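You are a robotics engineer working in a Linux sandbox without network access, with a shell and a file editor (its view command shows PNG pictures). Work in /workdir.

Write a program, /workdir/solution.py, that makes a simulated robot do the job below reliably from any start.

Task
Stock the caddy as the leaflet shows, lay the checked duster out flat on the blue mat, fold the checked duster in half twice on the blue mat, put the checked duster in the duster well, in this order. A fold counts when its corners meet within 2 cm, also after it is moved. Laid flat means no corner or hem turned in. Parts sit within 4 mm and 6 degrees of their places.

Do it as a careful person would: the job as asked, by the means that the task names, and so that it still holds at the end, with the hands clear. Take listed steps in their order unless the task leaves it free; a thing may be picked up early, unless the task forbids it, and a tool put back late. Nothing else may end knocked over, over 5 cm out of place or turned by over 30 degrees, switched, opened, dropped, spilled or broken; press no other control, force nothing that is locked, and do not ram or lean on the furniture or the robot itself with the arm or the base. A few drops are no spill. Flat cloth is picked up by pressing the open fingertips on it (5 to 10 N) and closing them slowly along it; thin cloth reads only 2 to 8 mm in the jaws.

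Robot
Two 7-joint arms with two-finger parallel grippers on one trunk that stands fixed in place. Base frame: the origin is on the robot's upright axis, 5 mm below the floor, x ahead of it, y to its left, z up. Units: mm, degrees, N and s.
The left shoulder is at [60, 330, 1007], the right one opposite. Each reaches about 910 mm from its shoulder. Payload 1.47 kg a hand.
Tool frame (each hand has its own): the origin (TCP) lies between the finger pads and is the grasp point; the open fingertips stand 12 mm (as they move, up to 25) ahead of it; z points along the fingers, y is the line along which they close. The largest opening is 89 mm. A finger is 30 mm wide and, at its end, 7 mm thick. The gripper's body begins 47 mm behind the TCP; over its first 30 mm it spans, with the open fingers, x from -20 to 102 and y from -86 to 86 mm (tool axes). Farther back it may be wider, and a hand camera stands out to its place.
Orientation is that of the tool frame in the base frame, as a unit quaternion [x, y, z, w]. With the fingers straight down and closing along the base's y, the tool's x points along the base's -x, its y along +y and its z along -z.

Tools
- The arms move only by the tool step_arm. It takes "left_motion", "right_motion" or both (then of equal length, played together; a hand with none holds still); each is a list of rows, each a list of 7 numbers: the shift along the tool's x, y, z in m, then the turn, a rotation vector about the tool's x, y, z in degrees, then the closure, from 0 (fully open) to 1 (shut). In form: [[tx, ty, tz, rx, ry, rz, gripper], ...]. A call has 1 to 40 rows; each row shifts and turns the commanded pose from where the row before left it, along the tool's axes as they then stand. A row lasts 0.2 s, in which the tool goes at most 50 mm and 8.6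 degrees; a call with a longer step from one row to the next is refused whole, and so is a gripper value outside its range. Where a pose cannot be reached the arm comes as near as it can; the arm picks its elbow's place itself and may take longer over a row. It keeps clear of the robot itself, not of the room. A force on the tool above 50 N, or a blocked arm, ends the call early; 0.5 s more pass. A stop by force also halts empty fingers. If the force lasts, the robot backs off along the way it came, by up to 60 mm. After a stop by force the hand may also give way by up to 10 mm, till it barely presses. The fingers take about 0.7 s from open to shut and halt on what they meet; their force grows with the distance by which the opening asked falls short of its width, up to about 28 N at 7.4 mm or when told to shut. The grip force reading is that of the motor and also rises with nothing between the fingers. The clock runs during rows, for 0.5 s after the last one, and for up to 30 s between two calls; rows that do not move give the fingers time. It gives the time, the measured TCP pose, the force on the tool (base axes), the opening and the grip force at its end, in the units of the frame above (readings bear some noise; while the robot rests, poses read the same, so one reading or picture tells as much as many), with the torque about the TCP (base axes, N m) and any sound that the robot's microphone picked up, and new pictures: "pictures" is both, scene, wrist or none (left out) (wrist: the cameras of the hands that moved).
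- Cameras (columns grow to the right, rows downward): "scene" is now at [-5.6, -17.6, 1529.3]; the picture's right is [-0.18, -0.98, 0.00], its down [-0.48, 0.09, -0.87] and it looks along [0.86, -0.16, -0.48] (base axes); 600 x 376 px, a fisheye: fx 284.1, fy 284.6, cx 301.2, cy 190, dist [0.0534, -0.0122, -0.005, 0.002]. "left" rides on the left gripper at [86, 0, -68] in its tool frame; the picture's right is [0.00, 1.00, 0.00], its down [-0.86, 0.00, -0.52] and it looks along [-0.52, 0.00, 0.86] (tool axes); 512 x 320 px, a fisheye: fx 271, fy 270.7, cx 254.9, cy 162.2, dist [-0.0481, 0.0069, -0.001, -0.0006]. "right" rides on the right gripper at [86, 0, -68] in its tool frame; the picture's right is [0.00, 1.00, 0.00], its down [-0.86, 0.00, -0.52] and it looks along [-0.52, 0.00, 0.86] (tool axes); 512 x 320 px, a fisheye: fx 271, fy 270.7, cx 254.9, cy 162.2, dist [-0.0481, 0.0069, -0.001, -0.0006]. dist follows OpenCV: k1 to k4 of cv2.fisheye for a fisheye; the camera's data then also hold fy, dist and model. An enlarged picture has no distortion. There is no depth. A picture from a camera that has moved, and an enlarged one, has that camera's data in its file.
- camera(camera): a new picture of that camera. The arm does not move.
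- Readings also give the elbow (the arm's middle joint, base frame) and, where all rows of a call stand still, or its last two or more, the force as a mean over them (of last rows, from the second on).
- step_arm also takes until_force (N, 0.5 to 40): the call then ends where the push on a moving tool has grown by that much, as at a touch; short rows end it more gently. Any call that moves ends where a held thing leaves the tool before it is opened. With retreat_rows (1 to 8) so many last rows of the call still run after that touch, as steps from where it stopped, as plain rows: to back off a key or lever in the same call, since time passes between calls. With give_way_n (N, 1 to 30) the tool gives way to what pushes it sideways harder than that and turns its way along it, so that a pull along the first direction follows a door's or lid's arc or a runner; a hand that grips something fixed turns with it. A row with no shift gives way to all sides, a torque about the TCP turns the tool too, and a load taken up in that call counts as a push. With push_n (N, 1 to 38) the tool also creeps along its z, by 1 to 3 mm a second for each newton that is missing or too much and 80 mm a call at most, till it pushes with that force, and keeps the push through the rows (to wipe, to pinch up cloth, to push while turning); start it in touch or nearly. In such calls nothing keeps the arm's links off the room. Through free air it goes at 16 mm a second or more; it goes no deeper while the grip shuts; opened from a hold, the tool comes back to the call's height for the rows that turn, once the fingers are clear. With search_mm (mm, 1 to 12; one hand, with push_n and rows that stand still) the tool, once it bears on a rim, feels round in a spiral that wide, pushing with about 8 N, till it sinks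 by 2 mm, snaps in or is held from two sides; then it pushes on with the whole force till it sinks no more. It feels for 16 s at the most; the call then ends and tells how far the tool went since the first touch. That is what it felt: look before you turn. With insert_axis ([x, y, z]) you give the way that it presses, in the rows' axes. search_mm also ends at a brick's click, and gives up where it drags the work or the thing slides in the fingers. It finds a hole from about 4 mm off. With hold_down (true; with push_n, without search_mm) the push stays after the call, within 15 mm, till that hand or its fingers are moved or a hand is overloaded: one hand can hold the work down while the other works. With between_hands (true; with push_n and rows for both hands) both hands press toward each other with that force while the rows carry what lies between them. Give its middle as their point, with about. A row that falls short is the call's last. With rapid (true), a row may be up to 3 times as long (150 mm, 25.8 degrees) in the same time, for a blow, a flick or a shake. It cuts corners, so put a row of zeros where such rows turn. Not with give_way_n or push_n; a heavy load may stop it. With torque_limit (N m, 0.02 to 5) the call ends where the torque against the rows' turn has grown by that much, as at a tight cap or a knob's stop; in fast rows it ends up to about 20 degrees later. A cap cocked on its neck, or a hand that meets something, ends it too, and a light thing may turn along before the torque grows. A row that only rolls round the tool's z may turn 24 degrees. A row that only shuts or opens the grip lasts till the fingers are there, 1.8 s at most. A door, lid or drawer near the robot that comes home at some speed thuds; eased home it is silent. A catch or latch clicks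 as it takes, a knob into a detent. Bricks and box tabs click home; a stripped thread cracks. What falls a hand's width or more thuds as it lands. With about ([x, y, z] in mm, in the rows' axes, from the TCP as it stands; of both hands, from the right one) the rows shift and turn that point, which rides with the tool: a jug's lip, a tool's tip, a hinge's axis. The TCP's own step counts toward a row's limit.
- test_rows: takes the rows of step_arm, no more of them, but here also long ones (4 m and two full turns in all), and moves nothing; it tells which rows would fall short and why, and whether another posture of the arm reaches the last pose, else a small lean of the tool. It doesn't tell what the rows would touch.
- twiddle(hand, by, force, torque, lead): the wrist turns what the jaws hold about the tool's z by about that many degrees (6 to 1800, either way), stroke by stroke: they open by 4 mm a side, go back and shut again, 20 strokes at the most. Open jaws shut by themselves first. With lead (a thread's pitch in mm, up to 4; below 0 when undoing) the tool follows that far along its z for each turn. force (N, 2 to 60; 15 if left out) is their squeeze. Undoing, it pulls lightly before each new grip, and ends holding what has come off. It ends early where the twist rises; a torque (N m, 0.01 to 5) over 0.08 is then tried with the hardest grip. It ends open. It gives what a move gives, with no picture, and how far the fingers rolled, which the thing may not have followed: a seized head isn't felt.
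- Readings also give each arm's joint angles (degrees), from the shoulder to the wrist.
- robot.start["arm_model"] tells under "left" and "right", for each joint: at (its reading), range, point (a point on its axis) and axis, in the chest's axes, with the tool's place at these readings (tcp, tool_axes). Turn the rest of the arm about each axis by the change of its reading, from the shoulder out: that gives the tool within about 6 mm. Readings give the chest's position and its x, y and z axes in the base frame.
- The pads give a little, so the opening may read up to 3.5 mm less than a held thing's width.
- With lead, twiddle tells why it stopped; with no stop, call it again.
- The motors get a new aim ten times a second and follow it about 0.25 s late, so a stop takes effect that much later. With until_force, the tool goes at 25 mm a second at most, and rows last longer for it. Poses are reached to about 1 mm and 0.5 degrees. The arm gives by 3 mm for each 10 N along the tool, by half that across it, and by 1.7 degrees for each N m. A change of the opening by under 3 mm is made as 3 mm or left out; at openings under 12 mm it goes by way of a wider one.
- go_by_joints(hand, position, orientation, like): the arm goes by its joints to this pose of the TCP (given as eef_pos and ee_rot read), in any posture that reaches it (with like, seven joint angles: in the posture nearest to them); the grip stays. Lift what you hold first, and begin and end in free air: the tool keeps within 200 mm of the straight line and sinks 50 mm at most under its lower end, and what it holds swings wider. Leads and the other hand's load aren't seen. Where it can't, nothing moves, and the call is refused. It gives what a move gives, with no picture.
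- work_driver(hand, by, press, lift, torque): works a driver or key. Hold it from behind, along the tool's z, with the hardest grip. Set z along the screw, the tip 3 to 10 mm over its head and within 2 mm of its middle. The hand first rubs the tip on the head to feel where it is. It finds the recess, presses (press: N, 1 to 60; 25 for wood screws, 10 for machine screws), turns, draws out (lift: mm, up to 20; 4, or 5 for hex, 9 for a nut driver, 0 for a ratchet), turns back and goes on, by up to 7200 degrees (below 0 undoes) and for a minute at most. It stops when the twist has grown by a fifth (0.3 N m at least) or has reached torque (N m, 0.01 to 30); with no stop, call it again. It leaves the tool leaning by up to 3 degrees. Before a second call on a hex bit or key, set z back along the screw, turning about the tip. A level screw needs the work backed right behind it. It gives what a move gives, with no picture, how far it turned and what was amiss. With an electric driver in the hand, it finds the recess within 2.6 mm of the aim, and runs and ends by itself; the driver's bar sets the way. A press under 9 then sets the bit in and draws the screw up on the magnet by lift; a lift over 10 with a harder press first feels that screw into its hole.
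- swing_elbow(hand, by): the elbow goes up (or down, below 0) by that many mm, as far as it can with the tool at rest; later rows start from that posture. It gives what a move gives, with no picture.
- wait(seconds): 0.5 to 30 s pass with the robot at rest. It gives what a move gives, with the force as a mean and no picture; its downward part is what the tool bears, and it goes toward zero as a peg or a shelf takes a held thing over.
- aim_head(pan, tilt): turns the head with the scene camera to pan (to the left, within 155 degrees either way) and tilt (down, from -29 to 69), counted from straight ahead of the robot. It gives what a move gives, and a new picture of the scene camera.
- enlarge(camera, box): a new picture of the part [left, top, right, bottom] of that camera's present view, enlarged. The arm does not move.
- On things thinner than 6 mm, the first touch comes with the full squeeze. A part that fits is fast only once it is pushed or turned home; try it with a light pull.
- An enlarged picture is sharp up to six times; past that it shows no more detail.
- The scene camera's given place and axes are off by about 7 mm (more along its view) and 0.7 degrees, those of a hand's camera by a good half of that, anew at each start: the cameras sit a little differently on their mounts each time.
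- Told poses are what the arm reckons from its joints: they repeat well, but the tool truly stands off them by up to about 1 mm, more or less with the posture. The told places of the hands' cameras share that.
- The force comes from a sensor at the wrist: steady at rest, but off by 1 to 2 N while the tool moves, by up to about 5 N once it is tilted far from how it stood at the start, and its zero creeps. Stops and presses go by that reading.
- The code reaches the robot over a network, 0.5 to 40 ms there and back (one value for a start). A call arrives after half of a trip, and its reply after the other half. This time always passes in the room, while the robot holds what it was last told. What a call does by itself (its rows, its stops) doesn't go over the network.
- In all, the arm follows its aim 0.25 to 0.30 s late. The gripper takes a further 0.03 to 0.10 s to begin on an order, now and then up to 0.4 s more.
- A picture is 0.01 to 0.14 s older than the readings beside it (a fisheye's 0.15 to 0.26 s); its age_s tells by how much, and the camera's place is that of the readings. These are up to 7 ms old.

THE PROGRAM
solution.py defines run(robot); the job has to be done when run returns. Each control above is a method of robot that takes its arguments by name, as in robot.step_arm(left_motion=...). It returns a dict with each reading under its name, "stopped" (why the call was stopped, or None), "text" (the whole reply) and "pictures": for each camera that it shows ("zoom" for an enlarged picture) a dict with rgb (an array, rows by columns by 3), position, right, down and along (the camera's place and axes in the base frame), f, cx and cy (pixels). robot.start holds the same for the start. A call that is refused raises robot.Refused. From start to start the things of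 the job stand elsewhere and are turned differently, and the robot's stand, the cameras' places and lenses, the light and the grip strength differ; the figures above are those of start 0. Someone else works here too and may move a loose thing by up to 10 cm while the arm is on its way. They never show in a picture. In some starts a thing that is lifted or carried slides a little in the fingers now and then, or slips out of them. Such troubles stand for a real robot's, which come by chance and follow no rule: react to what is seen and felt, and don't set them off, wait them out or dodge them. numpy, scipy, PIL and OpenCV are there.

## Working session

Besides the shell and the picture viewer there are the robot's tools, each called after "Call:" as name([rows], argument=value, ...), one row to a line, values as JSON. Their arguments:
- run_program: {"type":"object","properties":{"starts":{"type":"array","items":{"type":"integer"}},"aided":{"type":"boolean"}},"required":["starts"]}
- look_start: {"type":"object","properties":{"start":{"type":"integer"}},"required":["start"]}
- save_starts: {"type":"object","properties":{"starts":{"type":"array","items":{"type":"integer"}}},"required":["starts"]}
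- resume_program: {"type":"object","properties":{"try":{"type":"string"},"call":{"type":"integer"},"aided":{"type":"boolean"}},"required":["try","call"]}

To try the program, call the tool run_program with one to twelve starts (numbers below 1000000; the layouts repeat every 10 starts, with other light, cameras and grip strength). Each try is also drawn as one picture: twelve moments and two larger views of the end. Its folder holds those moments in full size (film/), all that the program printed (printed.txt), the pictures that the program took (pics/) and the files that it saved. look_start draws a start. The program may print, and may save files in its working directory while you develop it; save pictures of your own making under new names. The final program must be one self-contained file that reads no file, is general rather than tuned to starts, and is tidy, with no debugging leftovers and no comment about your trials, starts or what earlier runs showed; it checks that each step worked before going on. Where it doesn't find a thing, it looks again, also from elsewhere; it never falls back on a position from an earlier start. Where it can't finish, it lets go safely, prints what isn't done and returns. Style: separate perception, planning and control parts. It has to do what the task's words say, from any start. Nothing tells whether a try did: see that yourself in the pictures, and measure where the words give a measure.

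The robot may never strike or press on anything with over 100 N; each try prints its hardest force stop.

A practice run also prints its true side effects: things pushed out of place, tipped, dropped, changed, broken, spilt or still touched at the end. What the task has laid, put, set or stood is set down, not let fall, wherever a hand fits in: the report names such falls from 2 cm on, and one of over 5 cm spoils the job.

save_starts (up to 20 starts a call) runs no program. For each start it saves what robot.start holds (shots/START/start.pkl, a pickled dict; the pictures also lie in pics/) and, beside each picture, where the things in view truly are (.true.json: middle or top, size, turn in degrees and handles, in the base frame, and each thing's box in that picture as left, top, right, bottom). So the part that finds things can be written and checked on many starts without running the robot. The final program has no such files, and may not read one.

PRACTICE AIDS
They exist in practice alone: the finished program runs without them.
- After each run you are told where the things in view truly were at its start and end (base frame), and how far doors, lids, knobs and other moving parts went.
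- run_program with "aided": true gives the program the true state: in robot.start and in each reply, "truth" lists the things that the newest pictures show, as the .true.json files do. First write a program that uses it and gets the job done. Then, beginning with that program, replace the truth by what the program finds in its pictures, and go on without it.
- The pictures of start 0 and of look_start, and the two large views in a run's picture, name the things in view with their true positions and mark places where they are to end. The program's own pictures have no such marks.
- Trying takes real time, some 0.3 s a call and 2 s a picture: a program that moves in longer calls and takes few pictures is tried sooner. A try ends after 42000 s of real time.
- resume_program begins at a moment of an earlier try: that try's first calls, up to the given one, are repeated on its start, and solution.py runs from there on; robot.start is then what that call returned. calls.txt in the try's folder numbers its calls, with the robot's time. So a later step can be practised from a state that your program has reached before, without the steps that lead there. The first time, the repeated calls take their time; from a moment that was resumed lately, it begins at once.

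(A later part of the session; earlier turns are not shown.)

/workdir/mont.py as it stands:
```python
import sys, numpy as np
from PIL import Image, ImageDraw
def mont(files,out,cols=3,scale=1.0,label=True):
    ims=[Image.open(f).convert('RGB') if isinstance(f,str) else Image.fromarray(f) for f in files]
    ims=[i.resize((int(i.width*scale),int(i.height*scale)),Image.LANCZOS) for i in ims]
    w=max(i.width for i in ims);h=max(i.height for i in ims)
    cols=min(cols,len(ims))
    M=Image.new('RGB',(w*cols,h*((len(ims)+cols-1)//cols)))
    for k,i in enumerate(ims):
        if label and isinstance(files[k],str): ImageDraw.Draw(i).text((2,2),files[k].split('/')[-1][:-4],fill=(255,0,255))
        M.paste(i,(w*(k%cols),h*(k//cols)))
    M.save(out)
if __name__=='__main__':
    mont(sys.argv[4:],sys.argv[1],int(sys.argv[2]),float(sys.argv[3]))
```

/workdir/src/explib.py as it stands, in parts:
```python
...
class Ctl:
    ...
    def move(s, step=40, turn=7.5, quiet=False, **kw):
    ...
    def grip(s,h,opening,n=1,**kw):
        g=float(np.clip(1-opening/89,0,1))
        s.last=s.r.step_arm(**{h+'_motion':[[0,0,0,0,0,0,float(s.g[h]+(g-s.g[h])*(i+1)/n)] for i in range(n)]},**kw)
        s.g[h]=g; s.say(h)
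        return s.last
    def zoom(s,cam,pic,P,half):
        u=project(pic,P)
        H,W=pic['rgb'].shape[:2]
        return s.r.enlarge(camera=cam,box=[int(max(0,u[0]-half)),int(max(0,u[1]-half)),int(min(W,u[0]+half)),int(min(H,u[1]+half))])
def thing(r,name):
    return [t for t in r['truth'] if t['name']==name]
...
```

Call:
run_program(starts=[0,1,3,5,8,9], aided=true)

```text
start 0: the program ran to its end; ended at 37 s after 15 calls; force stops 0; side effects: none; picture: runs/007_start0/film.png
truly, at the start (base frame, mm): chalk carton middle [568.0, 447.0, 799.0], turned -89.0 degrees; chalk carton middle [570.0, 359.0, 799.0], turned -89.0 degrees; chalk carton middle [572.0, 271.0, 799.0], turned -89.0 degrees; chalk carton middle [574.0, 183.0, 799.0], turned -89.0 degrees; board rubber middle [586.0, -2.0, 774.0], turned 9.0 degrees; chalk holder middle [730.0, 17.0, 808.0], turned -89.0 degrees; checked duster middle [722.0, -270.0, 763.0], its own corners [[716.0, -217.0, 746.0], [643.0, -245.0, 762.0], [757.0, -409.0, 746.0], [777.0, -230.0, 748.0]], 25% lying open; blue mat top [723.0, -257.0, 745.0], turned -89.0 degrees; duster well top [747.0, 172.0, 761.0], turned -89.0 degrees
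truly, at the end (base frame, mm): chalk carton middle [568.0, 447.0, 799.0], turned -89.0 degrees; chalk carton middle [570.0, 359.0, 799.0], turned -89.0 degrees; chalk carton middle [572.0, 271.0, 799.0], turned -89.0 degrees; chalk carton middle [574.0, 183.0, 799.0], turned -89.0 degrees; board rubber middle [586.0, -2.0, 774.0], turned 9.0 degrees; chalk holder middle [730.0, 17.0, 808.0], turned -89.0 degrees; checked duster middle [731.0, -239.0, 761.0], its own corners [[678.0, -269.0, 752.0], [701.0, -65.0, 746.0], [729.0, -256.0, 748.0], [765.0, -326.0, 746.0]], 34% lying open; blue mat top [723.0, -257.0, 745.0], turned -89.0 degrees; duster well top [747.0, 172.0, 761.0], turned -89.0 degrees; blackboard set leaflet middle [975.0, -256.0, 878.0], turned -83.0 degrees

start 1: the program ran to its end; ended at 30 s after 15 calls; force stops 0; side effects: none; picture: runs/007_start1/film.png
truly, at the start (base frame, mm): chalk carton middle [597.0, 462.0, 785.0], turned -95.0 degrees; chalk carton middle [589.0, 375.0, 785.0], turned -95.0 degrees; chalk carton middle [581.0, 287.0, 785.0], turned -95.0 degrees; chalk carton middle [573.0, 200.0, 785.0], turned -95.0 degrees; board rubber middle [565.0, 11.0, 761.0], turned 162.0 degrees; chalk holder middle [710.0, 16.0, 795.0], turned -95.0 degrees; checked duster middle [660.0, -279.0, 747.0], its own corners [[650.0, -219.0, 733.0], [578.0, -249.0, 738.0], [689.0, -395.0, 733.0], [711.0, -234.0, 734.0]], 30% lying open; blue mat top [672.0, -255.0, 732.0], turned -95.0 degrees; duster well top [744.0, 169.0, 748.0], turned -95.0 degrees; caddy kit board middle [703.0, 244.0, 749.0], turned -95.0 degrees; blackboard caddy middle [750.0, 240.0, 760.0], turned -95.0 degrees
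truly, at the end (base frame, mm): chalk carton middle [597.0, 462.0, 785.0], turned -95.0 degrees; chalk carton middle [589.0, 375.0, 785.0], turned -95.0 degrees; chalk carton middle [581.0, 287.0, 785.0], turned -95.0 degrees; chalk carton middle [573.0, 200.0, 785.0], turned -95.0 degrees; board rubber middle [565.0, 11.0, 761.0], turned 162.0 degrees; chalk holder middle [710.0, 16.0, 795.0], turned -95.0 degrees; checked duster middle [650.0, -228.0, 743.0], its own corners [[680.0, -318.0, 762.0], [654.0, -70.0, 733.0], [645.0, -290.0, 734.0], [685.0, -333.0, 733.0]], 30% lying open; blue mat top [672.0, -255.0, 732.0], turned -95.0 degrees; duster well top [744.0, 169.0, 748.0], turned -95.0 degrees; blackboard set leaflet middle [950.0, -276.0, 864.0], turned -104.0 degrees

start 3: the program ran to its end; ended at 30 s after 15 calls; force stops 0; side effects: none; picture: runs/007_start3/film.png
truly, at the start (base frame, mm): chalk carton middle [529.0, 475.0, 798.0], turned -88.0 degrees; chalk carton middle [532.0, 387.0, 798.0], turned -88.0 degrees; chalk carton middle [534.0, 299.0, 798.0], turned -88.0 degrees; chalk carton middle [537.0, 211.0, 798.0], turned -88.0 degrees; board rubber middle [542.0, 24.0, 774.0], turned 115.0 degrees; chalk holder middle [695.0, 46.0, 808.0], turned -88.0 degrees; checked duster middle [754.0, -223.0, 763.0], its own corners [[735.0, -167.0, 745.0], [668.0, -229.0, 761.0], [812.0, -297.0, 745.0], [815.0, -184.0, 745.0]], 24% lying open; blue mat top [691.0, -228.0, 745.0], turned -88.0 degrees; duster well top [711.0, 202.0, 761.0], turned -88.0 degrees; caddy kit board middle [660.0, 271.0, 762.0], turned -88.0 degrees; blackboard caddy middle [708.0, 273.0, 773.0], turned -88.0 degrees
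truly, at the end (base frame, mm): chalk carton middle [529.0, 475.0, 798.0], turned -88.0 degrees; chalk carton middle [532.0, 387.0, 798.0], turned -88.0 degrees; chalk carton middle [534.0, 299.0, 798.0], turned -88.0 degrees; chalk carton middle [537.0, 211.0, 798.0], turned -88.0 degrees; board rubber middle [542.0, 24.0, 774.0], turned 115.0 degrees; chalk holder middle [695.0, 46.0, 808.0], turned -88.0 degrees; checked duster middle [751.0, -222.0, 761.0], its own corners [[730.0, -161.0, 745.0], [657.0, -212.0, 748.0], [812.0, -297.0, 745.0], [815.0, -184.0, 745.0]], 25% lying open; blue mat top [691.0, -228.0, 745.0], turned -88.0 degrees; duster well top [711.0, 202.0, 761.0], turned -88.0 degrees; blackboard set leaflet middle [1020.0, -218.0, 877.0], turned -103.0 degrees; caddy kit board middle [660.0, 271.0, 762.0], turned -88.0 degrees

start 5: the program ran to its end; ended at 37 s after 15 calls; force stops 0; side effects: none; picture: runs/007_start5/film.png
truly, at the start (base frame, mm): chalk carton middle [503.0, 570.0, 793.0], turned -85.0 degrees; chalk carton middle [510.0, 482.0, 793.0], turned -85.0 degrees; chalk carton middle [518.0, 395.0, 793.0], turned -85.0 degrees; chalk carton middle [525.0, 307.0, 793.0], turned -85.0 degrees; board rubber middle [534.0, 188.0, 768.0], turned 5.0 degrees; chalk holder middle [691.0, 150.0, 802.0], turned -85.0 degrees; checked duster middle [763.0, -131.0, 754.0], its own corners [[708.0, -100.0, 740.0], [682.0, -174.0, 755.0], [863.0, -171.0, 740.0], [773.0, -61.0, 740.0]], 29% lying open; blue mat top [700.0, -124.0, 739.0], turned -85.0 degrees; duster well top [698.0, 306.0, 755.0], turned -85.0 degrees; caddy kit board middle [645.0, 373.0, 757.0], turned -85.0 degrees; blackboard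 caddy middle [693.0, 377.0, 768.0], turned -85.0 degrees
truly, at the end (base frame, mm): chalk carton middle [503.0, 570.0, 793.0], turned -85.0 degrees; chalk carton middle [510.0, 482.0, 793.0], turned -85.0 degrees; chalk carton middle [518.0, 395.0, 793.0], turned -85.0 degrees; chalk carton middle [525.0, 307.0, 793.0], turned -85.0 degrees; board rubber middle [534.0, 188.0, 768.0], turned 5.0 degrees; chalk holder middle [691.0, 150.0, 802.0], turned -85.0 degrees; checked duster middle [712.0, -97.0, 753.0], its own corners [[715.0, -98.0, 740.0], [681.0, 75.0, 746.0], [672.0, -177.0, 740.0], [778.0, -243.0, 741.0]], 39% lying open; blue mat top [700.0, -124.0, 739.0], turned -85.0 degrees; duster well top [698.0, 306.0, 755.0], turned -85.0 degrees; blackboard set leaflet middle [977.0, -27.0, 872.0], turned -90.0 degrees; caddy kit board middle [645.0, 373.0, 757.0], turned -85.0 degrees; blackboard caddy middle [693.0, 377.0, 768.0], turned -85.0 degrees

start 8: the program ran to its end; ended at 31 s after 15 calls; force stops 0; side effects: none; picture: runs/007_start8/film.png
truly, at the start (base frame, mm): chalk carton middle [549.0, 411.0, 797.0], turned -90.0 degrees; chalk carton middle [549.0, 323.0, 797.0], turned -90.0 degrees; chalk carton middle [548.0, 235.0, 797.0], turned -90.0 degrees; chalk carton middle [617.0, -106.0, 756.0], turned -18.0 degrees; board rubber middle [535.0, 66.0, 773.0], turned -162.0 degrees; chalk holder middle [699.0, -24.0, 807.0], turned -90.0 degrees; checked duster middle [716.0, -341.0, 760.0], its own corners [[682.0, -305.0, 744.0], [632.0, -352.0, 758.0], [804.0, -436.0, 744.0], [738.0, -284.0, 747.0]], 26% lying open; blue mat top [684.0, -298.0, 744.0], turned -90.0 degrees; duster well top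 [720.0, 131.0, 760.0], turned -90.0 degrees; caddy kit board middle [673.0, 202.0, 761.0], turned -90.0 degrees
truly, at the end (base frame, mm): chalk carton middle [549.0, 411.0, 797.0], turned -90.0 degrees; chalk carton middle [549.0, 323.0, 797.0], turned -90.0 degrees; chalk carton middle [548.0, 235.0, 797.0], turned -90.0 degrees; chalk carton middle [610.0, -102.0, 756.0], turned -12.0 degrees; board rubber middle [535.0, 66.0, 773.0], turned -162.0 degrees; chalk holder middle [699.0, -24.0, 807.0], turned -90.0 degrees; checked duster middle [702.0, -273.0, 756.0], its own corners [[645.0, -274.0, 744.0], [679.0, -95.0, 744.0], [693.0, -309.0, 744.0], [740.0, -401.0, 746.0]], 28% lying open; blue mat top [684.0, -298.0, 744.0], turned -90.0 degrees; duster well top [720.0, 131.0, 760.0], turned -90.0 degrees; blackboard set leaflet middle [1002.0, -198.0, 876.0], turned -83.0 degrees

start 9: the program ran to its end; ended at 28 s after 15 calls; force stops 1, the hardest at 56 N; side effects: none; picture: runs/007_start9/film.png
truly, at the start (base frame, mm): chalk carton middle [485.0, 726.0, 747.0], turned 35.0 degrees; chalk carton middle [528.0, 544.0, 789.0], turned -86.0 degrees; chalk carton middle [535.0, 456.0, 789.0], turned -86.0 degrees; chalk carton middle [541.0, 368.0, 789.0], turned -86.0 degrees; board rubber middle [581.0, 165.0, 762.0], turned 116.0 degrees; chalk holder middle [707.0, 210.0, 798.0], turned -86.0 degrees; checked duster middle [790.0, -103.0, 752.0], its own corners [[773.0, -45.0, 736.0], [697.0, -81.0, 742.0], [850.0, -187.0, 736.0], [838.0, -42.0, 736.0]], 30% lying open; blue mat top [714.0, -64.0, 735.0], turned -86.0 degrees; duster well top [715.0, 366.0, 751.0], turned -86.0 degrees; caddy kit board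 middle [662.0, 434.0, 753.0], turned -86.0 degrees
truly, at the end (base frame, mm): chalk carton middle [485.0, 726.0, 747.0], turned 35.0 degrees; chalk carton middle [528.0, 544.0, 789.0], turned -86.0 degrees; chalk carton middle [535.0, 456.0, 789.0], turned -86.0 degrees; chalk carton middle [541.0, 368.0, 789.0], turned -86.0 degrees; board rubber middle [594.0, 183.0, 764.0], turned 104.0 degrees; chalk holder middle [707.0, 210.0, 798.0], turned -86.0 degrees; checked duster middle [760.0, -107.0, 747.0], its own corners [[703.0, -40.0, 736.0], [696.0, -131.0, 752.0], [835.0, -185.0, 736.0], [839.0, -41.0, 737.0]], 46% lying open; blue mat top [714.0, -64.0, 735.0], turned -86.0 degrees; duster well top [715.0, 366.0, 751.0], turned -86.0 degrees; caddy kit board middle [662.0, 434.0, 753.0], turned -86.0 degrees; blackboard caddy middle [710.0, 437.0, 764.0], turned -86.0 degrees
```

```bash
cd /workdir; N=$(ls runs | tail -1 | cut -c1-3); cat runs/${N}_start0/log.txt | cut -c1-170; grep -h 'corners\|real' runs/${N}_*/log.txt; F=""; for D in runs/${N}_*; do F="$F $(ls $D/pics/*.png | tail -n 4)"; done; python3 mont.py tmp/a.png 8 0.42 $F
```

```text
5.6 left [ 400.  400. 1080.] [0. 0. 0.] -> [400.5, 400.5, 1081.6] dR 0.2 F [0.0, 0.2, 0.1] op 88.9 0.1 j [  3. -26. -11. 122.  -5.  83.  -7.] None
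5.6 right [ 450. -400. 1080.] [0. 0. 0.] -> [450.2, -400.5, 1079.1] dR 0.3 F [0.3, -0.3, 0.3] op 88.9 0.1 j [ 40. -22. -40. 115. -14.  83.   3.] None
   corners [[716.0, -217.0, 746.0], [643.0, -245.0, 762.0], [757.0, -409.0, 746.0], [777.0, -230.0, 748.0]] 0.25 801.0
9.7 right [ 647.8 -246.5  840. ] [90.  0.  0.] -> [648.2, -247.0, 839.6] dR 0.3 F [0.1, 0.0, 0.5] op 29.9 0.1 j [ 34.  36. -32.  95.  23.  56. -96.] None
10.7 right [ 647.8 -246.5  778. ] [90.  0.  0.] -> [648.3, -246.7, 777.6] dR 0.2 F [0.1, -0.2, 0.3] op 29.9 0.0 j [ 33.  42. -30.  96.  27.  49. -98.] None
12.2 right [ 647.8 -246.5  760. ] [90.  0.  0.] -> [648.6, -246.8, 773.9] dR 0.3 F [-0.3, 0.0, 1.5] op 29.9 0.0 j [ 33.  42. -30.  96.  27.  49. -98.] stopped in row 5 (r
21.5 right [ 648.6 -246.8  773.9] [90.  0.  0.] -> [649.7, -246.1, 773.5] dR 0.5 F [0.7, 0.3, 5.8] op 2.0 8.8 j [ 33.  42. -30.  96.  27.  48. -98.] None
22.9 right [ 647.8 -246.5  840. ] [90.  0.  0.] -> [645.4, -247.0, 835.6] dR 0.2 F [-0.1, -0.1, 0.1] op 2.0 8.1 j [ 34.  36. -32.  96.  22.  55. -96.] None
26.8 right [ 703. -427. 1215.] [ 0. 26. -4.] -> [700.6, -427.4, 1210.6] dR 0.2 F [0.4, -0.7, 0.1] op 2.0 8.7 j [ 26.  27. -55.  60.  28.  77. -21.] None
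   corners [[709.0, -485.0, 923.0], [717.0, -429.0, 1186.0], [718.0, -455.0, 946.0], [779.0, -429.0, 814.0]] 0.16 1198.0
30.1 right [ 703. -177.  915.] [0. 0. 0.] -> [701.1, -177.0, 911.5] dR 0.4 F [-0.2, -0.1, 0.7] op 2.0 9.2 j [ 39.  49. -44.  66.  32.  76.  -2.] None
31.9 right [703. -67. 780.] [0. 0. 0.] -> [701.9, -67.3, 776.0] dR 0.3 F [0.0, -0.2, 0.8] op 2.0 8.8 j [ 42.  65. -38.  58.  37.  68.   7.] None
33.1 right [703. -67. 780.] [0. 0. 0.] -> [700.3, -66.8, 775.5] dR 0.3 F [0.1, 0.0, 0.1] op 49.5 0.1 j [ 42.  65. -38.  58.  37.  68.   7.] None
34.2 right [703. -47. 880.] [0. 0. 0.] -> [701.2, -48.8, 874.7] dR 0.2 F [0.3, -0.1, -0.1] op 49.5 0.0 j [ 39.  61. -38.  46.  33.  81.  12.] None
37.0 right [ 653. -257. 1025.] [ 0. 25.  0.] -> [651.2, -256.5, 1020.2] dR 0.1 F [0.2, -0.4, -0.1] op 49.5 0.0 j [ 72.  15. -69. 110.  17.  40.  -4.] None
   corners [[678.0, -269.0, 752.0], [701.0, -65.0, 746.0], [729.0, -256.0, 748.0], [765.0, -326.0, 746.0]] 0.34 797.0
real 81.92086267471313
   corners [[716.0, -217.0, 746.0], [643.0, -245.0, 762.0], [757.0, -409.0, 746.0], [777.0, -230.0, 748.0]] 0.25 801.0
   corners [[709.0, -485.0, 923.0], [717.0, -429.0, 1186.0], [718.0, -455.0, 946.0], [779.0, -429.0, 814.0]] 0.16 1198.0
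   corners [[678.0, -269.0, 752.0], [701.0, -65.0, 746.0], [729.0, -256.0, 748.0], [765.0, -326.0, 746.0]] 0.34 797.0
real 81.92086267471313
   corners [[650.0, -219.0, 733.0], [578.0, -249.0, 738.0], [689.0, -395.0, 733.0], [711.0, -234.0, 734.0]] 0.3 783.0
   corners [[670.0, -488.0, 917.0], [662.0, -426.0, 1174.0], [646.0, -437.0, 908.0], [698.0, -381.0, 786.0]] 0.16 1181.0
   corners [[680.0, -318.0, 762.0], [654.0, -70.0, 733.0], [645.0, -290.0, 734.0], [685.0, -333.0, 733.0]] 0.3 771.0
real 65.57983016967773
   corners [[735.0, -167.0, 745.0], [668.0, -229.0, 761.0], [812.0, -297.0, 745.0], [815.0, -184.0, 745.0]] 0.24 806.0
   corners [[730.0, -161.0, 745.0], [657.0, -212.0, 748.0], [812.0, -297.0, 745.0], [815.0, -184.0, 745.0]] 0.25 804.0
   corners [[730.0, -161.0, 745.0], [657.0, -212.0, 748.0], [812.0, -297.0, 745.0], [815.0, -184.0, 745.0]] 0.25 804.0
real 40.61602473258972
   corners [[708.0, -100.0, 740.0], [682.0, -174.0, 755.0], [863.0, -171.0, 740.0], [773.0, -61.0, 740.0]] 0.29 787.0
   corners [[708.0, -338.0, 922.0], [681.0, -293.0, 1191.0], [703.0, -326.0, 954.0], [770.0, -269.0, 822.0]] 0.18 1202.0
   corners [[715.0, -98.0, 740.0], [681.0, 75.0, 746.0], [672.0, -177.0, 740.0], [778.0, -243.0, 741.0]] 0.39 783.0
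real 86.79705214500427
   corners [[682.0, -305.0, 744.0], [632.0, -352.0, 758.0], [804.0, -436.0, 744.0], [738.0, -284.0, 747.0]] 0.26 796.0
   corners [[649.0, -487.0, 919.0], [688.0, -460.0, 1185.0], [690.0, -493.0, 943.0], [721.0, -507.0, 809.0]] 0.13 1200.0
   corners [[645.0, -274.0, 744.0], [679.0, -95.0, 744.0], [693.0, -309.0, 744.0], [740.0, -401.0, 746.0]] 0.28 788.0
real 71.99034428596497
   corners [[773.0, -45.0, 736.0], [697.0, -81.0, 742.0], [850.0, -187.0, 736.0], [838.0, -42.0, 736.0]] 0.3 796.0
   corners [[703.0, -40.0, 736.0], [694.0, -132.0, 758.0], [835.0, -185.0, 736.0], [839.0, -41.0, 737.0]] 0.46 778.0
   corners [[703.0, -40.0, 736.0], [696.0, -131.0, 752.0], [835.0, -185.0, 736.0], [839.0, -41.0, 737.0]] 0.46 778.0
real 44.361167192459106
```

View /workdir/tmp/a.png

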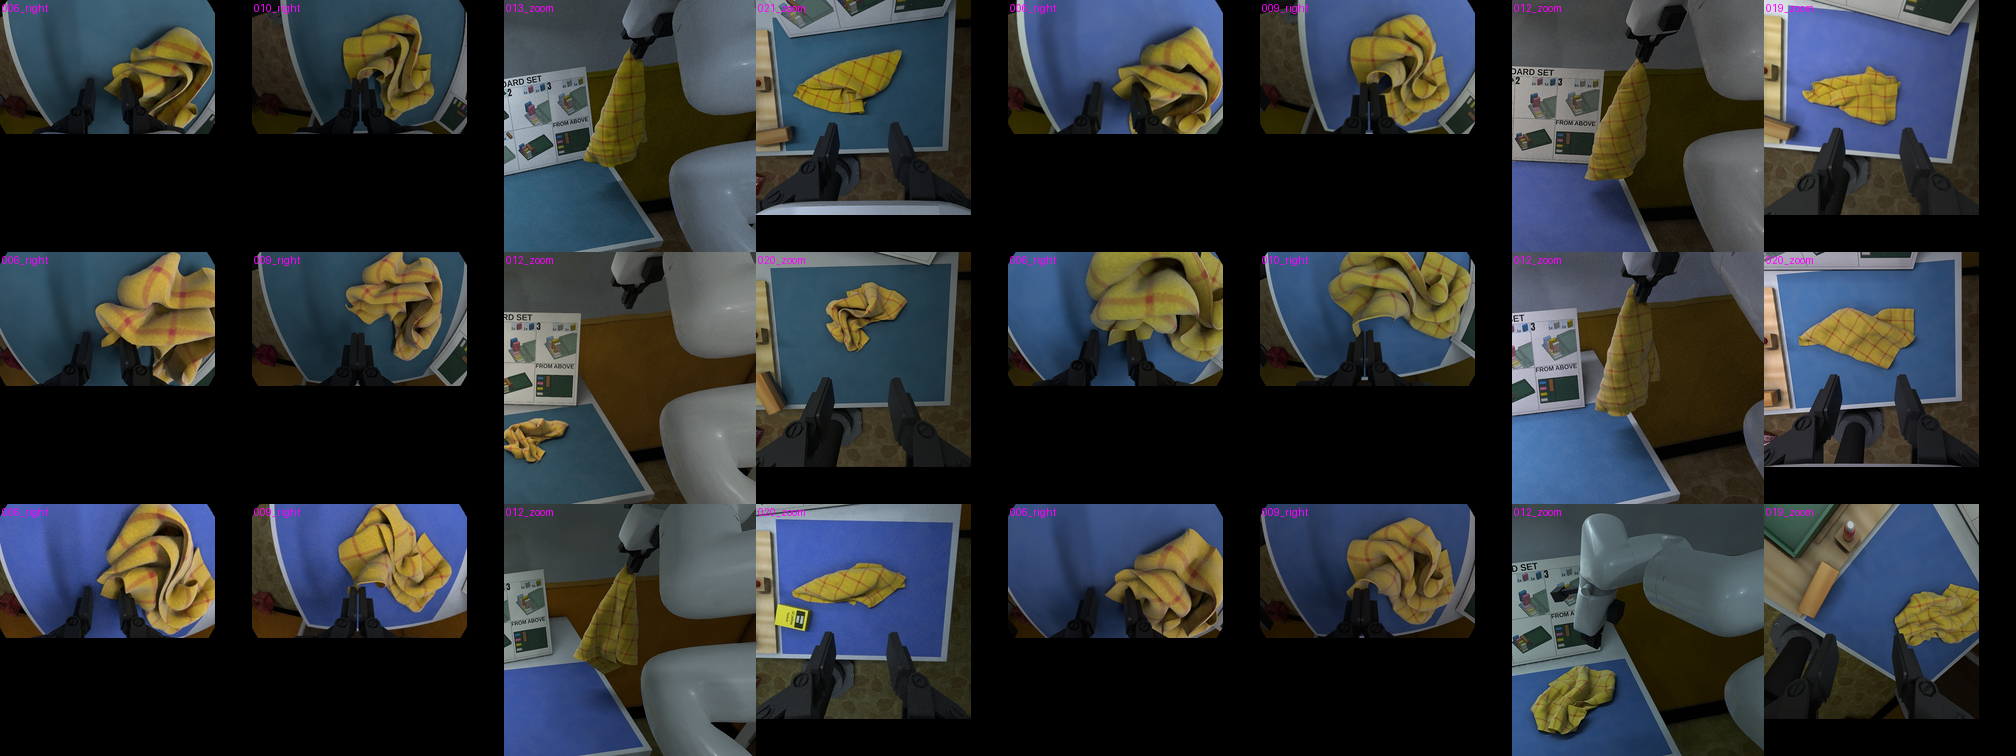

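```bash
cd /workdir
cat src/explib.py > solution.py; cat >> solution.py <<'EOF'

def run(robot):
    c=Ctl(robot); S={}
    c.move(left=([330,620,1100],[0,0,0]),right=([330,-560,1100],[0,0,0]))
    r=robot.aim_head(pan=8,tilt=48)
    pic=r['pictures']['scene']; S['head']=pic; S['truth']=r['truth']
    w=np.array(thing(r,'duster well')[0]['top']); m=np.array(thing(r,'blue mat')[0]['top'])
    S['tiles']=[c.zoom('scene',pic,[660,y,770],75)['pictures']['zoom'] for y in (560,170,-240)]
    S['left']=[];S['right']=[]
    for (p,o),(q,oq) in zip((([-60,130,200],[0,25,0]),([-70,90,200],[-80,10,-10]),([-70,170,200],[80,10,10]),([-170,130,230],[0,60,0])),
                   (([-60,0,260],[0,25,0]),([-50,-20,280],[-80,10,-15]),([-50,20,280],[80,10,15]),([-220,0,260],[0,55,0]))):
        c.move(left=(w+p,o),right=(m+q,oq))
        for h in ('left','right'):
            r=robot.enlarge(camera=h,box=[96,0,416,320]); S[h].append(r['pictures']['zoom'])
            S['truth']+= [t for t in r['truth'] if t['name'] not in [u['name'] for u in S['truth']]]
    pickle.dump(S,open('views.pkl','wb'))
    if abs(m[1]+257)<1.5 and m[0]>700:
        c.move(left=([480,120,1000],[90,0,-121]),right=([480,-200,980],[-90,0,0]))
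        G=[]
        for op in (89,70,45,20,0):
            c.grip('right',op); G.append((robot.enlarge(camera='left',box=[156,62,356,262])['pictures']['zoom'],c.last['right_eef_pos'],c.last['right_ee_rot']))
        c.move(right=(None,[0,0,0]));G.append((robot.enlarge(camera='left',box=[156,62,356,262])['pictures']['zoom'],c.last['right_eef_pos'],c.last['right_ee_rot']))
        pickle.dump(G,open('grip.pkl','wb'))
EOF
```

```text
(no output)
```

Call:
run_program(starts=[0,1,2,3,4,5,6,7,8,9], aided=true)

```text
start 0: the program ran to its end; ended at 41 s after 30 calls; force stops 0; side effects: none; picture: runs/008_start0/film.png
truly, at the start (base frame, mm): chalk carton middle [568.0, 447.0, 799.0], turned -89.0 degrees; chalk carton middle [570.0, 359.0, 799.0], turned -89.0 degrees; chalk carton middle [572.0, 271.0, 799.0], turned -89.0 degrees; chalk carton middle [574.0, 183.0, 799.0], turned -89.0 degrees; board rubber middle [586.0, -2.0, 774.0], turned 9.0 degrees; chalk holder middle [730.0, 17.0, 808.0], turned -89.0 degrees; checked duster middle [722.0, -270.0, 763.0], its own corners [[716.0, -217.0, 746.0], [643.0, -245.0, 762.0], [757.0, -409.0, 746.0], [777.0, -230.0, 748.0]], 25% lying open; blue mat top [723.0, -257.0, 745.0], turned -89.0 degrees; duster well top [747.0, 172.0, 761.0], turned -89.0 degrees
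truly, at the end (base frame, mm): chalk carton middle [568.0, 447.0, 799.0], turned -89.0 degrees; chalk carton middle [570.0, 359.0, 799.0], turned -89.0 degrees; chalk carton middle [572.0, 271.0, 799.0], turned -89.0 degrees; chalk carton middle [574.0, 183.0, 799.0], turned -89.0 degrees; board rubber middle [586.0, -2.0, 774.0], turned 9.0 degrees; chalk holder middle [730.0, 17.0, 808.0], turned -89.0 degrees; checked duster middle [722.0, -270.0, 763.0], its own corners [[716.0, -217.0, 746.0], [643.0, -245.0, 762.0], [757.0, -409.0, 746.0], [777.0, -230.0, 748.0]], 25% lying open; blue mat top [723.0, -257.0, 745.0], turned -89.0 degrees; duster well top [747.0, 172.0, 761.0], turned -89.0 degrees; caddy kit board middle [697.0, 242.0, 763.0], turned -89.0 degrees; blackboard caddy middle [745.0, 243.0, 774.0], turned -89.0 degrees

start 1: the program ran to its end; ended at 25 s after 17 calls; force stops 0; side effects: none; picture: runs/008_start1/film.png
truly, at the start (base frame, mm): chalk carton middle [597.0, 462.0, 785.0], turned -95.0 degrees; chalk carton middle [589.0, 375.0, 785.0], turned -95.0 degrees; chalk carton middle [581.0, 287.0, 785.0], turned -95.0 degrees; chalk carton middle [573.0, 200.0, 785.0], turned -95.0 degrees; board rubber middle [565.0, 11.0, 761.0], turned 162.0 degrees; chalk holder middle [710.0, 16.0, 795.0], turned -95.0 degrees; checked duster middle [660.0, -279.0, 747.0], its own corners [[650.0, -219.0, 733.0], [578.0, -249.0, 738.0], [689.0, -395.0, 733.0], [711.0, -234.0, 734.0]], 30% lying open; blue mat top [672.0, -255.0, 732.0], turned -95.0 degrees; duster well top [744.0, 169.0, 748.0], turned -95.0 degrees; caddy kit board middle [703.0, 244.0, 749.0], turned -95.0 degrees; blackboard caddy middle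 [750.0, 240.0, 760.0], turned -95.0 degrees
truly, at the end (base frame, mm): chalk carton middle [597.0, 462.0, 785.0], turned -95.0 degrees; chalk carton middle [589.0, 375.0, 785.0], turned -95.0 degrees; chalk carton middle [581.0, 287.0, 785.0], turned -95.0 degrees; chalk carton middle [573.0, 200.0, 785.0], turned -95.0 degrees; board rubber middle [565.0, 11.0, 761.0], turned 162.0 degrees; chalk holder middle [710.0, 16.0, 795.0], turned -95.0 degrees; checked duster middle [660.0, -279.0, 747.0], its own corners [[650.0, -219.0, 733.0], [578.0, -249.0, 738.0], [689.0, -395.0, 733.0], [711.0, -234.0, 734.0]], 30% lying open; blue mat top [672.0, -255.0, 732.0], turned -95.0 degrees; duster well top [744.0, 169.0, 748.0], turned -95.0 degrees; caddy kit board middle [703.0, 244.0, 749.0], turned -95.0 degrees; blackboard caddy middle [750.0, 240.0, 760.0], turned -95.0 degrees

start 2: the program ran to its end; ended at 26 s after 17 calls; force stops 0; side effects: none; picture: runs/008_start2/film.png
truly, at the start (base frame, mm): chalk carton middle [508.0, 498.0, 799.0], turned -104.0 degrees; chalk carton middle [542.0, 382.0, 799.0], turned -88.0 degrees; chalk carton middle [544.0, 294.0, 799.0], turned -88.0 degrees; chalk carton middle [547.0, 206.0, 799.0], turned -88.0 degrees; board rubber middle [548.0, -2.0, 773.0], turned -35.0 degrees; chalk holder middle [704.0, 40.0, 809.0], turned -88.0 degrees; checked duster middle [769.0, -246.0, 761.0], its own corners [[739.0, -202.0, 747.0], [676.0, -229.0, 758.0], [813.0, -377.0, 747.0], [809.0, -207.0, 748.0]], 30% lying open; blue mat top [699.0, -234.0, 746.0], turned -88.0 degrees; duster well top [720.0, 196.0, 762.0], turned -88.0 degrees; caddy kit board middle [670.0, 265.0, 763.0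], turned -88.0 degrees; blackboard caddy middle [718.0, 267.0, 774.0], turned -88.0 degrees
truly, at the end (base frame, mm): chalk carton middle [508.0, 498.0, 799.0], turned -104.0 degrees; chalk carton middle [542.0, 382.0, 799.0], turned -88.0 degrees; chalk carton middle [544.0, 294.0, 799.0], turned -88.0 degrees; chalk carton middle [547.0, 206.0, 799.0], turned -88.0 degrees; board rubber middle [548.0, -2.0, 773.0], turned -35.0 degrees; chalk holder middle [704.0, 40.0, 809.0], turned -88.0 degrees; checked duster middle [769.0, -246.0, 761.0], its own corners [[739.0, -202.0, 747.0], [676.0, -229.0, 758.0], [813.0, -377.0, 747.0], [809.0, -207.0, 748.0]], 30% lying open; blue mat top [699.0, -234.0, 746.0], turned -88.0 degrees; duster well top [720.0, 196.0, 762.0], turned -88.0 degrees; caddy kit board middle [670.0, 265.0, 763.0], turned -88.0 degrees; blackboard caddy middle [718.0, 267.0, 774.0], turned -88.0 degrees

start 3: the program ran to its end; ended at 23 s after 17 calls; force stops 0; side effects: none; picture: runs/008_start3/film.png
truly, at the start (base frame, mm): chalk carton middle [529.0, 475.0, 798.0], turned -88.0 degrees; chalk carton middle [532.0, 387.0, 798.0], turned -88.0 degrees; chalk carton middle [534.0, 299.0, 798.0], turned -88.0 degrees; chalk carton middle [537.0, 211.0, 798.0], turned -88.0 degrees; board rubber middle [542.0, 24.0, 774.0], turned 115.0 degrees; chalk holder middle [695.0, 46.0, 808.0], turned -88.0 degrees; checked duster middle [754.0, -223.0, 763.0], its own corners [[735.0, -167.0, 745.0], [668.0, -229.0, 761.0], [812.0, -297.0, 745.0], [815.0, -184.0, 745.0]], 24% lying open; blue mat top [691.0, -228.0, 745.0], turned -88.0 degrees; duster well top [711.0, 202.0, 761.0], turned -88.0 degrees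; caddy kit board middle [660.0, 271.0, 762.0], turned -88.0 degrees; blackboard caddy middle [708.0, 273.0, 773.0], turned -88.0 degrees
truly, at the end (base frame, mm): chalk carton middle [529.0, 475.0, 798.0], turned -88.0 degrees; chalk carton middle [532.0, 387.0, 798.0], turned -88.0 degrees; chalk carton middle [534.0, 299.0, 798.0], turned -88.0 degrees; chalk carton middle [537.0, 211.0, 798.0], turned -88.0 degrees; board rubber middle [542.0, 24.0, 774.0], turned 115.0 degrees; chalk holder middle [695.0, 46.0, 808.0], turned -88.0 degrees; checked duster middle [754.0, -223.0, 763.0], its own corners [[735.0, -167.0, 745.0], [668.0, -229.0, 761.0], [812.0, -297.0, 745.0], [815.0, -184.0, 745.0]], 24% lying open; blue mat top [691.0, -228.0, 745.0], turned -88.0 degrees; duster well top [711.0, 202.0, 761.0], turned -88.0 degrees; caddy kit board middle [660.0, 271.0, 762.0], turned -88.0 degrees; blackboard caddy middle [708.0, 273.0, 773.0], turned -88.0 degrees

start 4: the program ran to its end; ended at 24 s after 17 calls; force stops 0; side effects: none; picture: runs/008_start4/film.png
truly, at the start (base frame, mm): chalk carton middle [520.0, 564.0, 801.0], turned 79.0 degrees; chalk carton middle [561.0, 451.0, 801.0], turned -90.0 degrees; chalk carton middle [553.0, 174.0, 801.0], turned 165.0 degrees; chalk carton middle [562.0, 275.0, 801.0], turned -90.0 degrees; board rubber middle [626.0, 75.0, 776.0], turned 177.0 degrees; chalk holder middle [716.0, 105.0, 810.0], turned -90.0 degrees; checked duster middle [763.0, -196.0, 764.0], its own corners [[747.0, -144.0, 748.0], [671.0, -176.0, 763.0], [808.0, -312.0, 748.0], [799.0, -149.0, 753.0]], 29% lying open; blue mat top [705.0, -169.0, 747.0], turned -90.0 degrees; duster well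 top [735.0, 260.0, 763.0], turned -90.0 degrees
truly, at the end (base frame, mm): chalk carton middle [520.0, 564.0, 801.0], turned 79.0 degrees; chalk carton middle [561.0, 451.0, 801.0], turned -90.0 degrees; chalk carton middle [553.0, 174.0, 801.0], turned 165.0 degrees; chalk carton middle [562.0, 275.0, 801.0], turned -90.0 degrees; board rubber middle [626.0, 75.0, 776.0], turned 177.0 degrees; chalk holder middle [716.0, 105.0, 810.0], turned -90.0 degrees; checked duster middle [763.0, -196.0, 764.0], its own corners [[747.0, -144.0, 748.0], [671.0, -176.0, 763.0], [808.0, -312.0, 748.0], [799.0, -149.0, 753.0]], 29% lying open; blue mat top [705.0, -169.0, 747.0], turned -90.0 degrees; duster well top [735.0, 260.0, 763.0], turned -90.0 degrees; caddy kit board middle [687.0, 331.0, 765.0], turned -90.0 degrees; blackboard caddy middle [735.0, 331.0, 776.0], turned -90.0 degrees

start 5: the program ran to its end; ended at 25 s after 17 calls; force stops 0; side effects: none; picture: runs/008_start5/film.png
truly, at the start (base frame, mm): chalk carton middle [503.0, 570.0, 793.0], turned -85.0 degrees; chalk carton middle [510.0, 482.0, 793.0], turned -85.0 degrees; chalk carton middle [518.0, 395.0, 793.0], turned -85.0 degrees; chalk carton middle [525.0, 307.0, 793.0], turned -85.0 degrees; board rubber middle [534.0, 188.0, 768.0], turned 5.0 degrees; chalk holder middle [691.0, 150.0, 802.0], turned -85.0 degrees; checked duster middle [763.0, -131.0, 754.0], its own corners [[708.0, -100.0, 740.0], [682.0, -174.0, 755.0], [863.0, -171.0, 740.0], [773.0, -61.0, 740.0]], 29% lying open; blue mat top [700.0, -124.0, 739.0], turned -85.0 degrees; duster well top [698.0, 306.0, 755.0], turned -85.0 degrees; caddy kit board middle [645.0, 373.0,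 757.0], turned -85.0 degrees; blackboard caddy middle [693.0, 377.0, 768.0], turned -85.0 degrees
truly, at the end (base frame, mm): chalk carton middle [503.0, 570.0, 793.0], turned -85.0 degrees; chalk carton middle [510.0, 482.0, 793.0], turned -85.0 degrees; chalk carton middle [518.0, 395.0, 793.0], turned -85.0 degrees; chalk carton middle [525.0, 307.0, 793.0], turned -85.0 degrees; board rubber middle [534.0, 188.0, 768.0], turned 5.0 degrees; chalk holder middle [691.0, 150.0, 802.0], turned -85.0 degrees; checked duster middle [763.0, -131.0, 754.0], its own corners [[708.0, -100.0, 740.0], [682.0, -174.0, 755.0], [863.0, -171.0, 740.0], [773.0, -61.0, 740.0]], 29% lying open; blue mat top [700.0, -124.0, 739.0], turned -85.0 degrees; duster well top [698.0, 306.0, 755.0], turned -85.0 degrees; caddy kit board middle [645.0, 373.0, 757.0], turned -85.0 degrees; blackboard caddy middle [693.0, 377.0, 768.0], turned -85.0 degrees

start 6: the program ran to its end; ended at 25 s after 17 calls; force stops 0; side effects: none; picture: runs/008_start6/film.png
truly, at the start (base frame, mm): chalk carton middle [547.0, 401.0, 787.0], turned -88.0 degrees; chalk carton middle [550.0, 313.0, 787.0], turned -88.0 degrees; chalk carton middle [553.0, 225.0, 787.0], turned -88.0 degrees; chalk carton middle [556.0, 137.0, 787.0], turned -88.0 degrees; board rubber middle [547.0, 33.0, 762.0], turned -35.0 degrees; chalk holder middle [715.0, -28.0, 796.0], turned -88.0 degrees; checked duster middle [699.0, -289.0, 749.0], its own corners [[682.0, -230.0, 734.0], [615.0, -273.0, 743.0], [727.0, -416.0, 734.0], [758.0, -246.0, 736.0]], 30% lying open; blue mat top [711.0, -302.0, 733.0], turned -88.0 degrees; duster well top [730.0, 128.0, 749.0], turned -88.0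 degrees; caddy kit board middle [679.0, 197.0, 751.0], turned -88.0 degrees; blackboard caddy middle [727.0, 199.0, 762.0], turned -88.0 degrees
truly, at the end (base frame, mm): chalk carton middle [547.0, 401.0, 787.0], turned -88.0 degrees; chalk carton middle [550.0, 313.0, 787.0], turned -88.0 degrees; chalk carton middle [553.0, 225.0, 787.0], turned -88.0 degrees; chalk carton middle [556.0, 137.0, 787.0], turned -88.0 degrees; board rubber middle [547.0, 33.0, 762.0], turned -35.0 degrees; chalk holder middle [715.0, -28.0, 796.0], turned -88.0 degrees; checked duster middle [699.0, -289.0, 749.0], its own corners [[682.0, -230.0, 734.0], [615.0, -273.0, 743.0], [727.0, -416.0, 734.0], [758.0, -246.0, 736.0]], 30% lying open; blue mat top [711.0, -302.0, 733.0], turned -88.0 degrees; duster well top [730.0, 128.0, 749.0], turned -88.0 degrees; caddy kit board middle [679.0, 197.0, 751.0], turned -88.0 degrees; blackboard caddy middle [727.0, 199.0, 762.0], turned -88.0 degrees

start 7: the program ran to its end; ended at 24 s after 17 calls; force stops 0; side effects: none; picture: runs/008_start7/film.png
truly, at the start (base frame, mm): chalk carton middle [525.0, 593.0, 785.0], turned -86.0 degrees; chalk carton middle [531.0, 505.0, 785.0], turned -86.0 degrees; chalk carton middle [538.0, 418.0, 785.0], turned -86.0 degrees; chalk carton middle [557.0, 206.0, 785.0], turned 16.0 degrees; board rubber middle [623.0, 126.0, 758.0], turned 132.0 degrees; chalk holder middle [710.0, 172.0, 795.0], turned -86.0 degrees; checked duster middle [705.0, -111.0, 749.0], its own corners [[679.0, -59.0, 733.0], [618.0, -80.0, 740.0], [744.0, -180.0, 733.0], [738.0, -51.0, 739.0]], 26% lying open; blue mat top [719.0, -102.0, 732.0], turned -86.0 degrees; duster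 well top [719.0, 328.0, 748.0], turned -86.0 degrees; caddy kit board middle [665.0, 395.0, 749.0], turned -86.0 degrees
truly, at the end (base frame, mm): chalk carton middle [525.0, 593.0, 785.0], turned -86.0 degrees; chalk carton middle [531.0, 505.0, 785.0], turned -86.0 degrees; chalk carton middle [538.0, 418.0, 785.0], turned -86.0 degrees; chalk carton middle [557.0, 206.0, 785.0], turned 16.0 degrees; board rubber middle [623.0, 126.0, 758.0], turned 132.0 degrees; chalk holder middle [710.0, 172.0, 795.0], turned -86.0 degrees; checked duster middle [705.0, -111.0, 749.0], its own corners [[679.0, -59.0, 733.0], [618.0, -80.0, 740.0], [744.0, -180.0, 733.0], [738.0, -51.0, 739.0]], 26% lying open; blue mat top [719.0, -102.0, 732.0], turned -86.0 degrees; duster well top [719.0, 328.0, 748.0], turned -86.0 degrees; caddy kit board middle [665.0, 395.0, 749.0], turned -86.0 degrees; blackboard caddy middle [713.0, 399.0, 760.0], turned -86.0 degrees

start 8: the program ran to its end; ended at 25 s after 17 calls; force stops 0; side effects: none; picture: runs/008_start8/film.png
truly, at the start (base frame, mm): chalk carton middle [549.0, 411.0, 797.0], turned -90.0 degrees; chalk carton middle [549.0, 323.0, 797.0], turned -90.0 degrees; chalk carton middle [548.0, 235.0, 797.0], turned -90.0 degrees; chalk carton middle [617.0, -106.0, 756.0], turned -18.0 degrees; board rubber middle [535.0, 66.0, 773.0], turned -162.0 degrees; chalk holder middle [699.0, -24.0, 807.0], turned -90.0 degrees; checked duster middle [716.0, -341.0, 760.0], its own corners [[682.0, -305.0, 744.0], [632.0, -352.0, 758.0], [804.0, -436.0, 744.0], [738.0, -284.0, 747.0]], 26% lying open; blue mat top [684.0, -298.0, 744.0], turned -90.0 degrees; duster well top [720.0,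 131.0, 760.0], turned -90.0 degrees; caddy kit board middle [673.0, 202.0, 761.0], turned -90.0 degrees
truly, at the end (base frame, mm): chalk carton middle [549.0, 411.0, 797.0], turned -90.0 degrees; chalk carton middle [549.0, 323.0, 797.0], turned -90.0 degrees; chalk carton middle [548.0, 235.0, 797.0], turned -90.0 degrees; chalk carton middle [617.0, -106.0, 756.0], turned -18.0 degrees; board rubber middle [535.0, 66.0, 773.0], turned -162.0 degrees; chalk holder middle [699.0, -24.0, 807.0], turned -90.0 degrees; checked duster middle [716.0, -341.0, 760.0], its own corners [[682.0, -305.0, 744.0], [632.0, -352.0, 758.0], [804.0, -436.0, 744.0], [738.0, -284.0, 747.0]], 26% lying open; blue mat top [684.0, -298.0, 744.0], turned -90.0 degrees; duster well top [720.0, 131.0, 760.0], turned -90.0 degrees; caddy kit board middle [673.0, 202.0, 761.0], turned -90.0 degrees; blackboard caddy middle [721.0, 202.0, 772.0], turned -90.0 degrees

start 9: the program ran to its end; ended at 25 s after 17 calls; force stops 0; side effects: none; picture: runs/008_start9/film.png
truly, at the start (base frame, mm): chalk carton middle [485.0, 726.0, 747.0], turned 35.0 degrees; chalk carton middle [528.0, 544.0, 789.0], turned -86.0 degrees; chalk carton middle [535.0, 456.0, 789.0], turned -86.0 degrees; chalk carton middle [541.0, 368.0, 789.0], turned -86.0 degrees; board rubber middle [581.0, 165.0, 762.0], turned 116.0 degrees; chalk holder middle [707.0, 210.0, 798.0], turned -86.0 degrees; checked duster middle [790.0, -103.0, 752.0], its own corners [[773.0, -45.0, 736.0], [697.0, -81.0, 742.0], [850.0, -187.0, 736.0], [838.0, -42.0, 736.0]], 30% lying open; blue mat top [714.0, -64.0, 735.0], turned -86.0 degrees; duster well top [715.0, 366.0, 751.0], turned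 -86.0 degrees; caddy kit board middle [662.0, 434.0, 753.0], turned -86.0 degrees
truly, at the end (base frame, mm): chalk carton middle [485.0, 726.0, 747.0], turned 35.0 degrees; chalk carton middle [528.0, 544.0, 789.0], turned -86.0 degrees; chalk carton middle [535.0, 456.0, 789.0], turned -86.0 degrees; chalk carton middle [541.0, 368.0, 789.0], turned -86.0 degrees; board rubber middle [581.0, 165.0, 762.0], turned 116.0 degrees; chalk holder middle [707.0, 210.0, 798.0], turned -86.0 degrees; checked duster middle [790.0, -103.0, 752.0], its own corners [[773.0, -45.0, 736.0], [697.0, -81.0, 742.0], [850.0, -187.0, 736.0], [838.0, -42.0, 736.0]], 30% lying open; blue mat top [714.0, -64.0, 735.0], turned -86.0 degrees; duster well top [715.0, 366.0, 751.0], turned -86.0 degrees; caddy kit board middle [662.0, 434.0, 753.0], turned -86.0 degrees; blackboard caddy middle [710.0, 437.0, 764.0], turned -86.0 degrees
```

```bash
cd /workdir
cat > tmp/g.py <<'EOF'
import pickle,numpy as np,cv2,sys
sys.path.insert(0,'.');
from scipy.spatial.transform import Rotation as Rot
from mont import mont
def project(pic,P):
    d=P-pic['position']; return np.stack([pic['cx']+pic['f']*(d@pic['right'])/(d@pic['along']),pic['cy']+pic['f']*(d@pic['down'])/(d@pic['along'])],-1)
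G=pickle.load(open('runs/008_start0/grip.pkl','rb'))
out=[]
for k,(pic,p,q) in enumerate(G):
    if k==3: continue
    R=Rot.from_quat(q).as_matrix()
    s=1.6
    a,b=np.meshgrid(np.arange(-120,120,1/s),np.arange(-200,40,1/s))
    P=np.array(p)+a[...,None]*R[:,1 if k<5 else 0]+b[...,None]*R[:,2]
    u=project(pic,P).astype(np.float32)
    im=cv2.remap(pic['rgb'],u[...,0],u[...,1],cv2.INTER_CUBIC)
    im=(255*(im/255.)**0.5).astype(np.uint8)
    ov=im.copy()
    for v in range(-120,120,20): cv2.line(ov,(int((v+120)*s),0),(int((v+120)*s),999),(255,0,0) if v==0 else (0,255,255),1)
    for v in range(-200,40,20): cv2.line(ov,(0,int((v+200)*s)),(999,int((v+200)*s)),(255,0,0) if v==0 else (0,255,255),1)
    out.append(cv2.addWeighted(im,.7,ov,.3,0))
mont(out,'tmp/a.png',5)
EOF
python3 tmp/g.py
```

```text
(no output)
```

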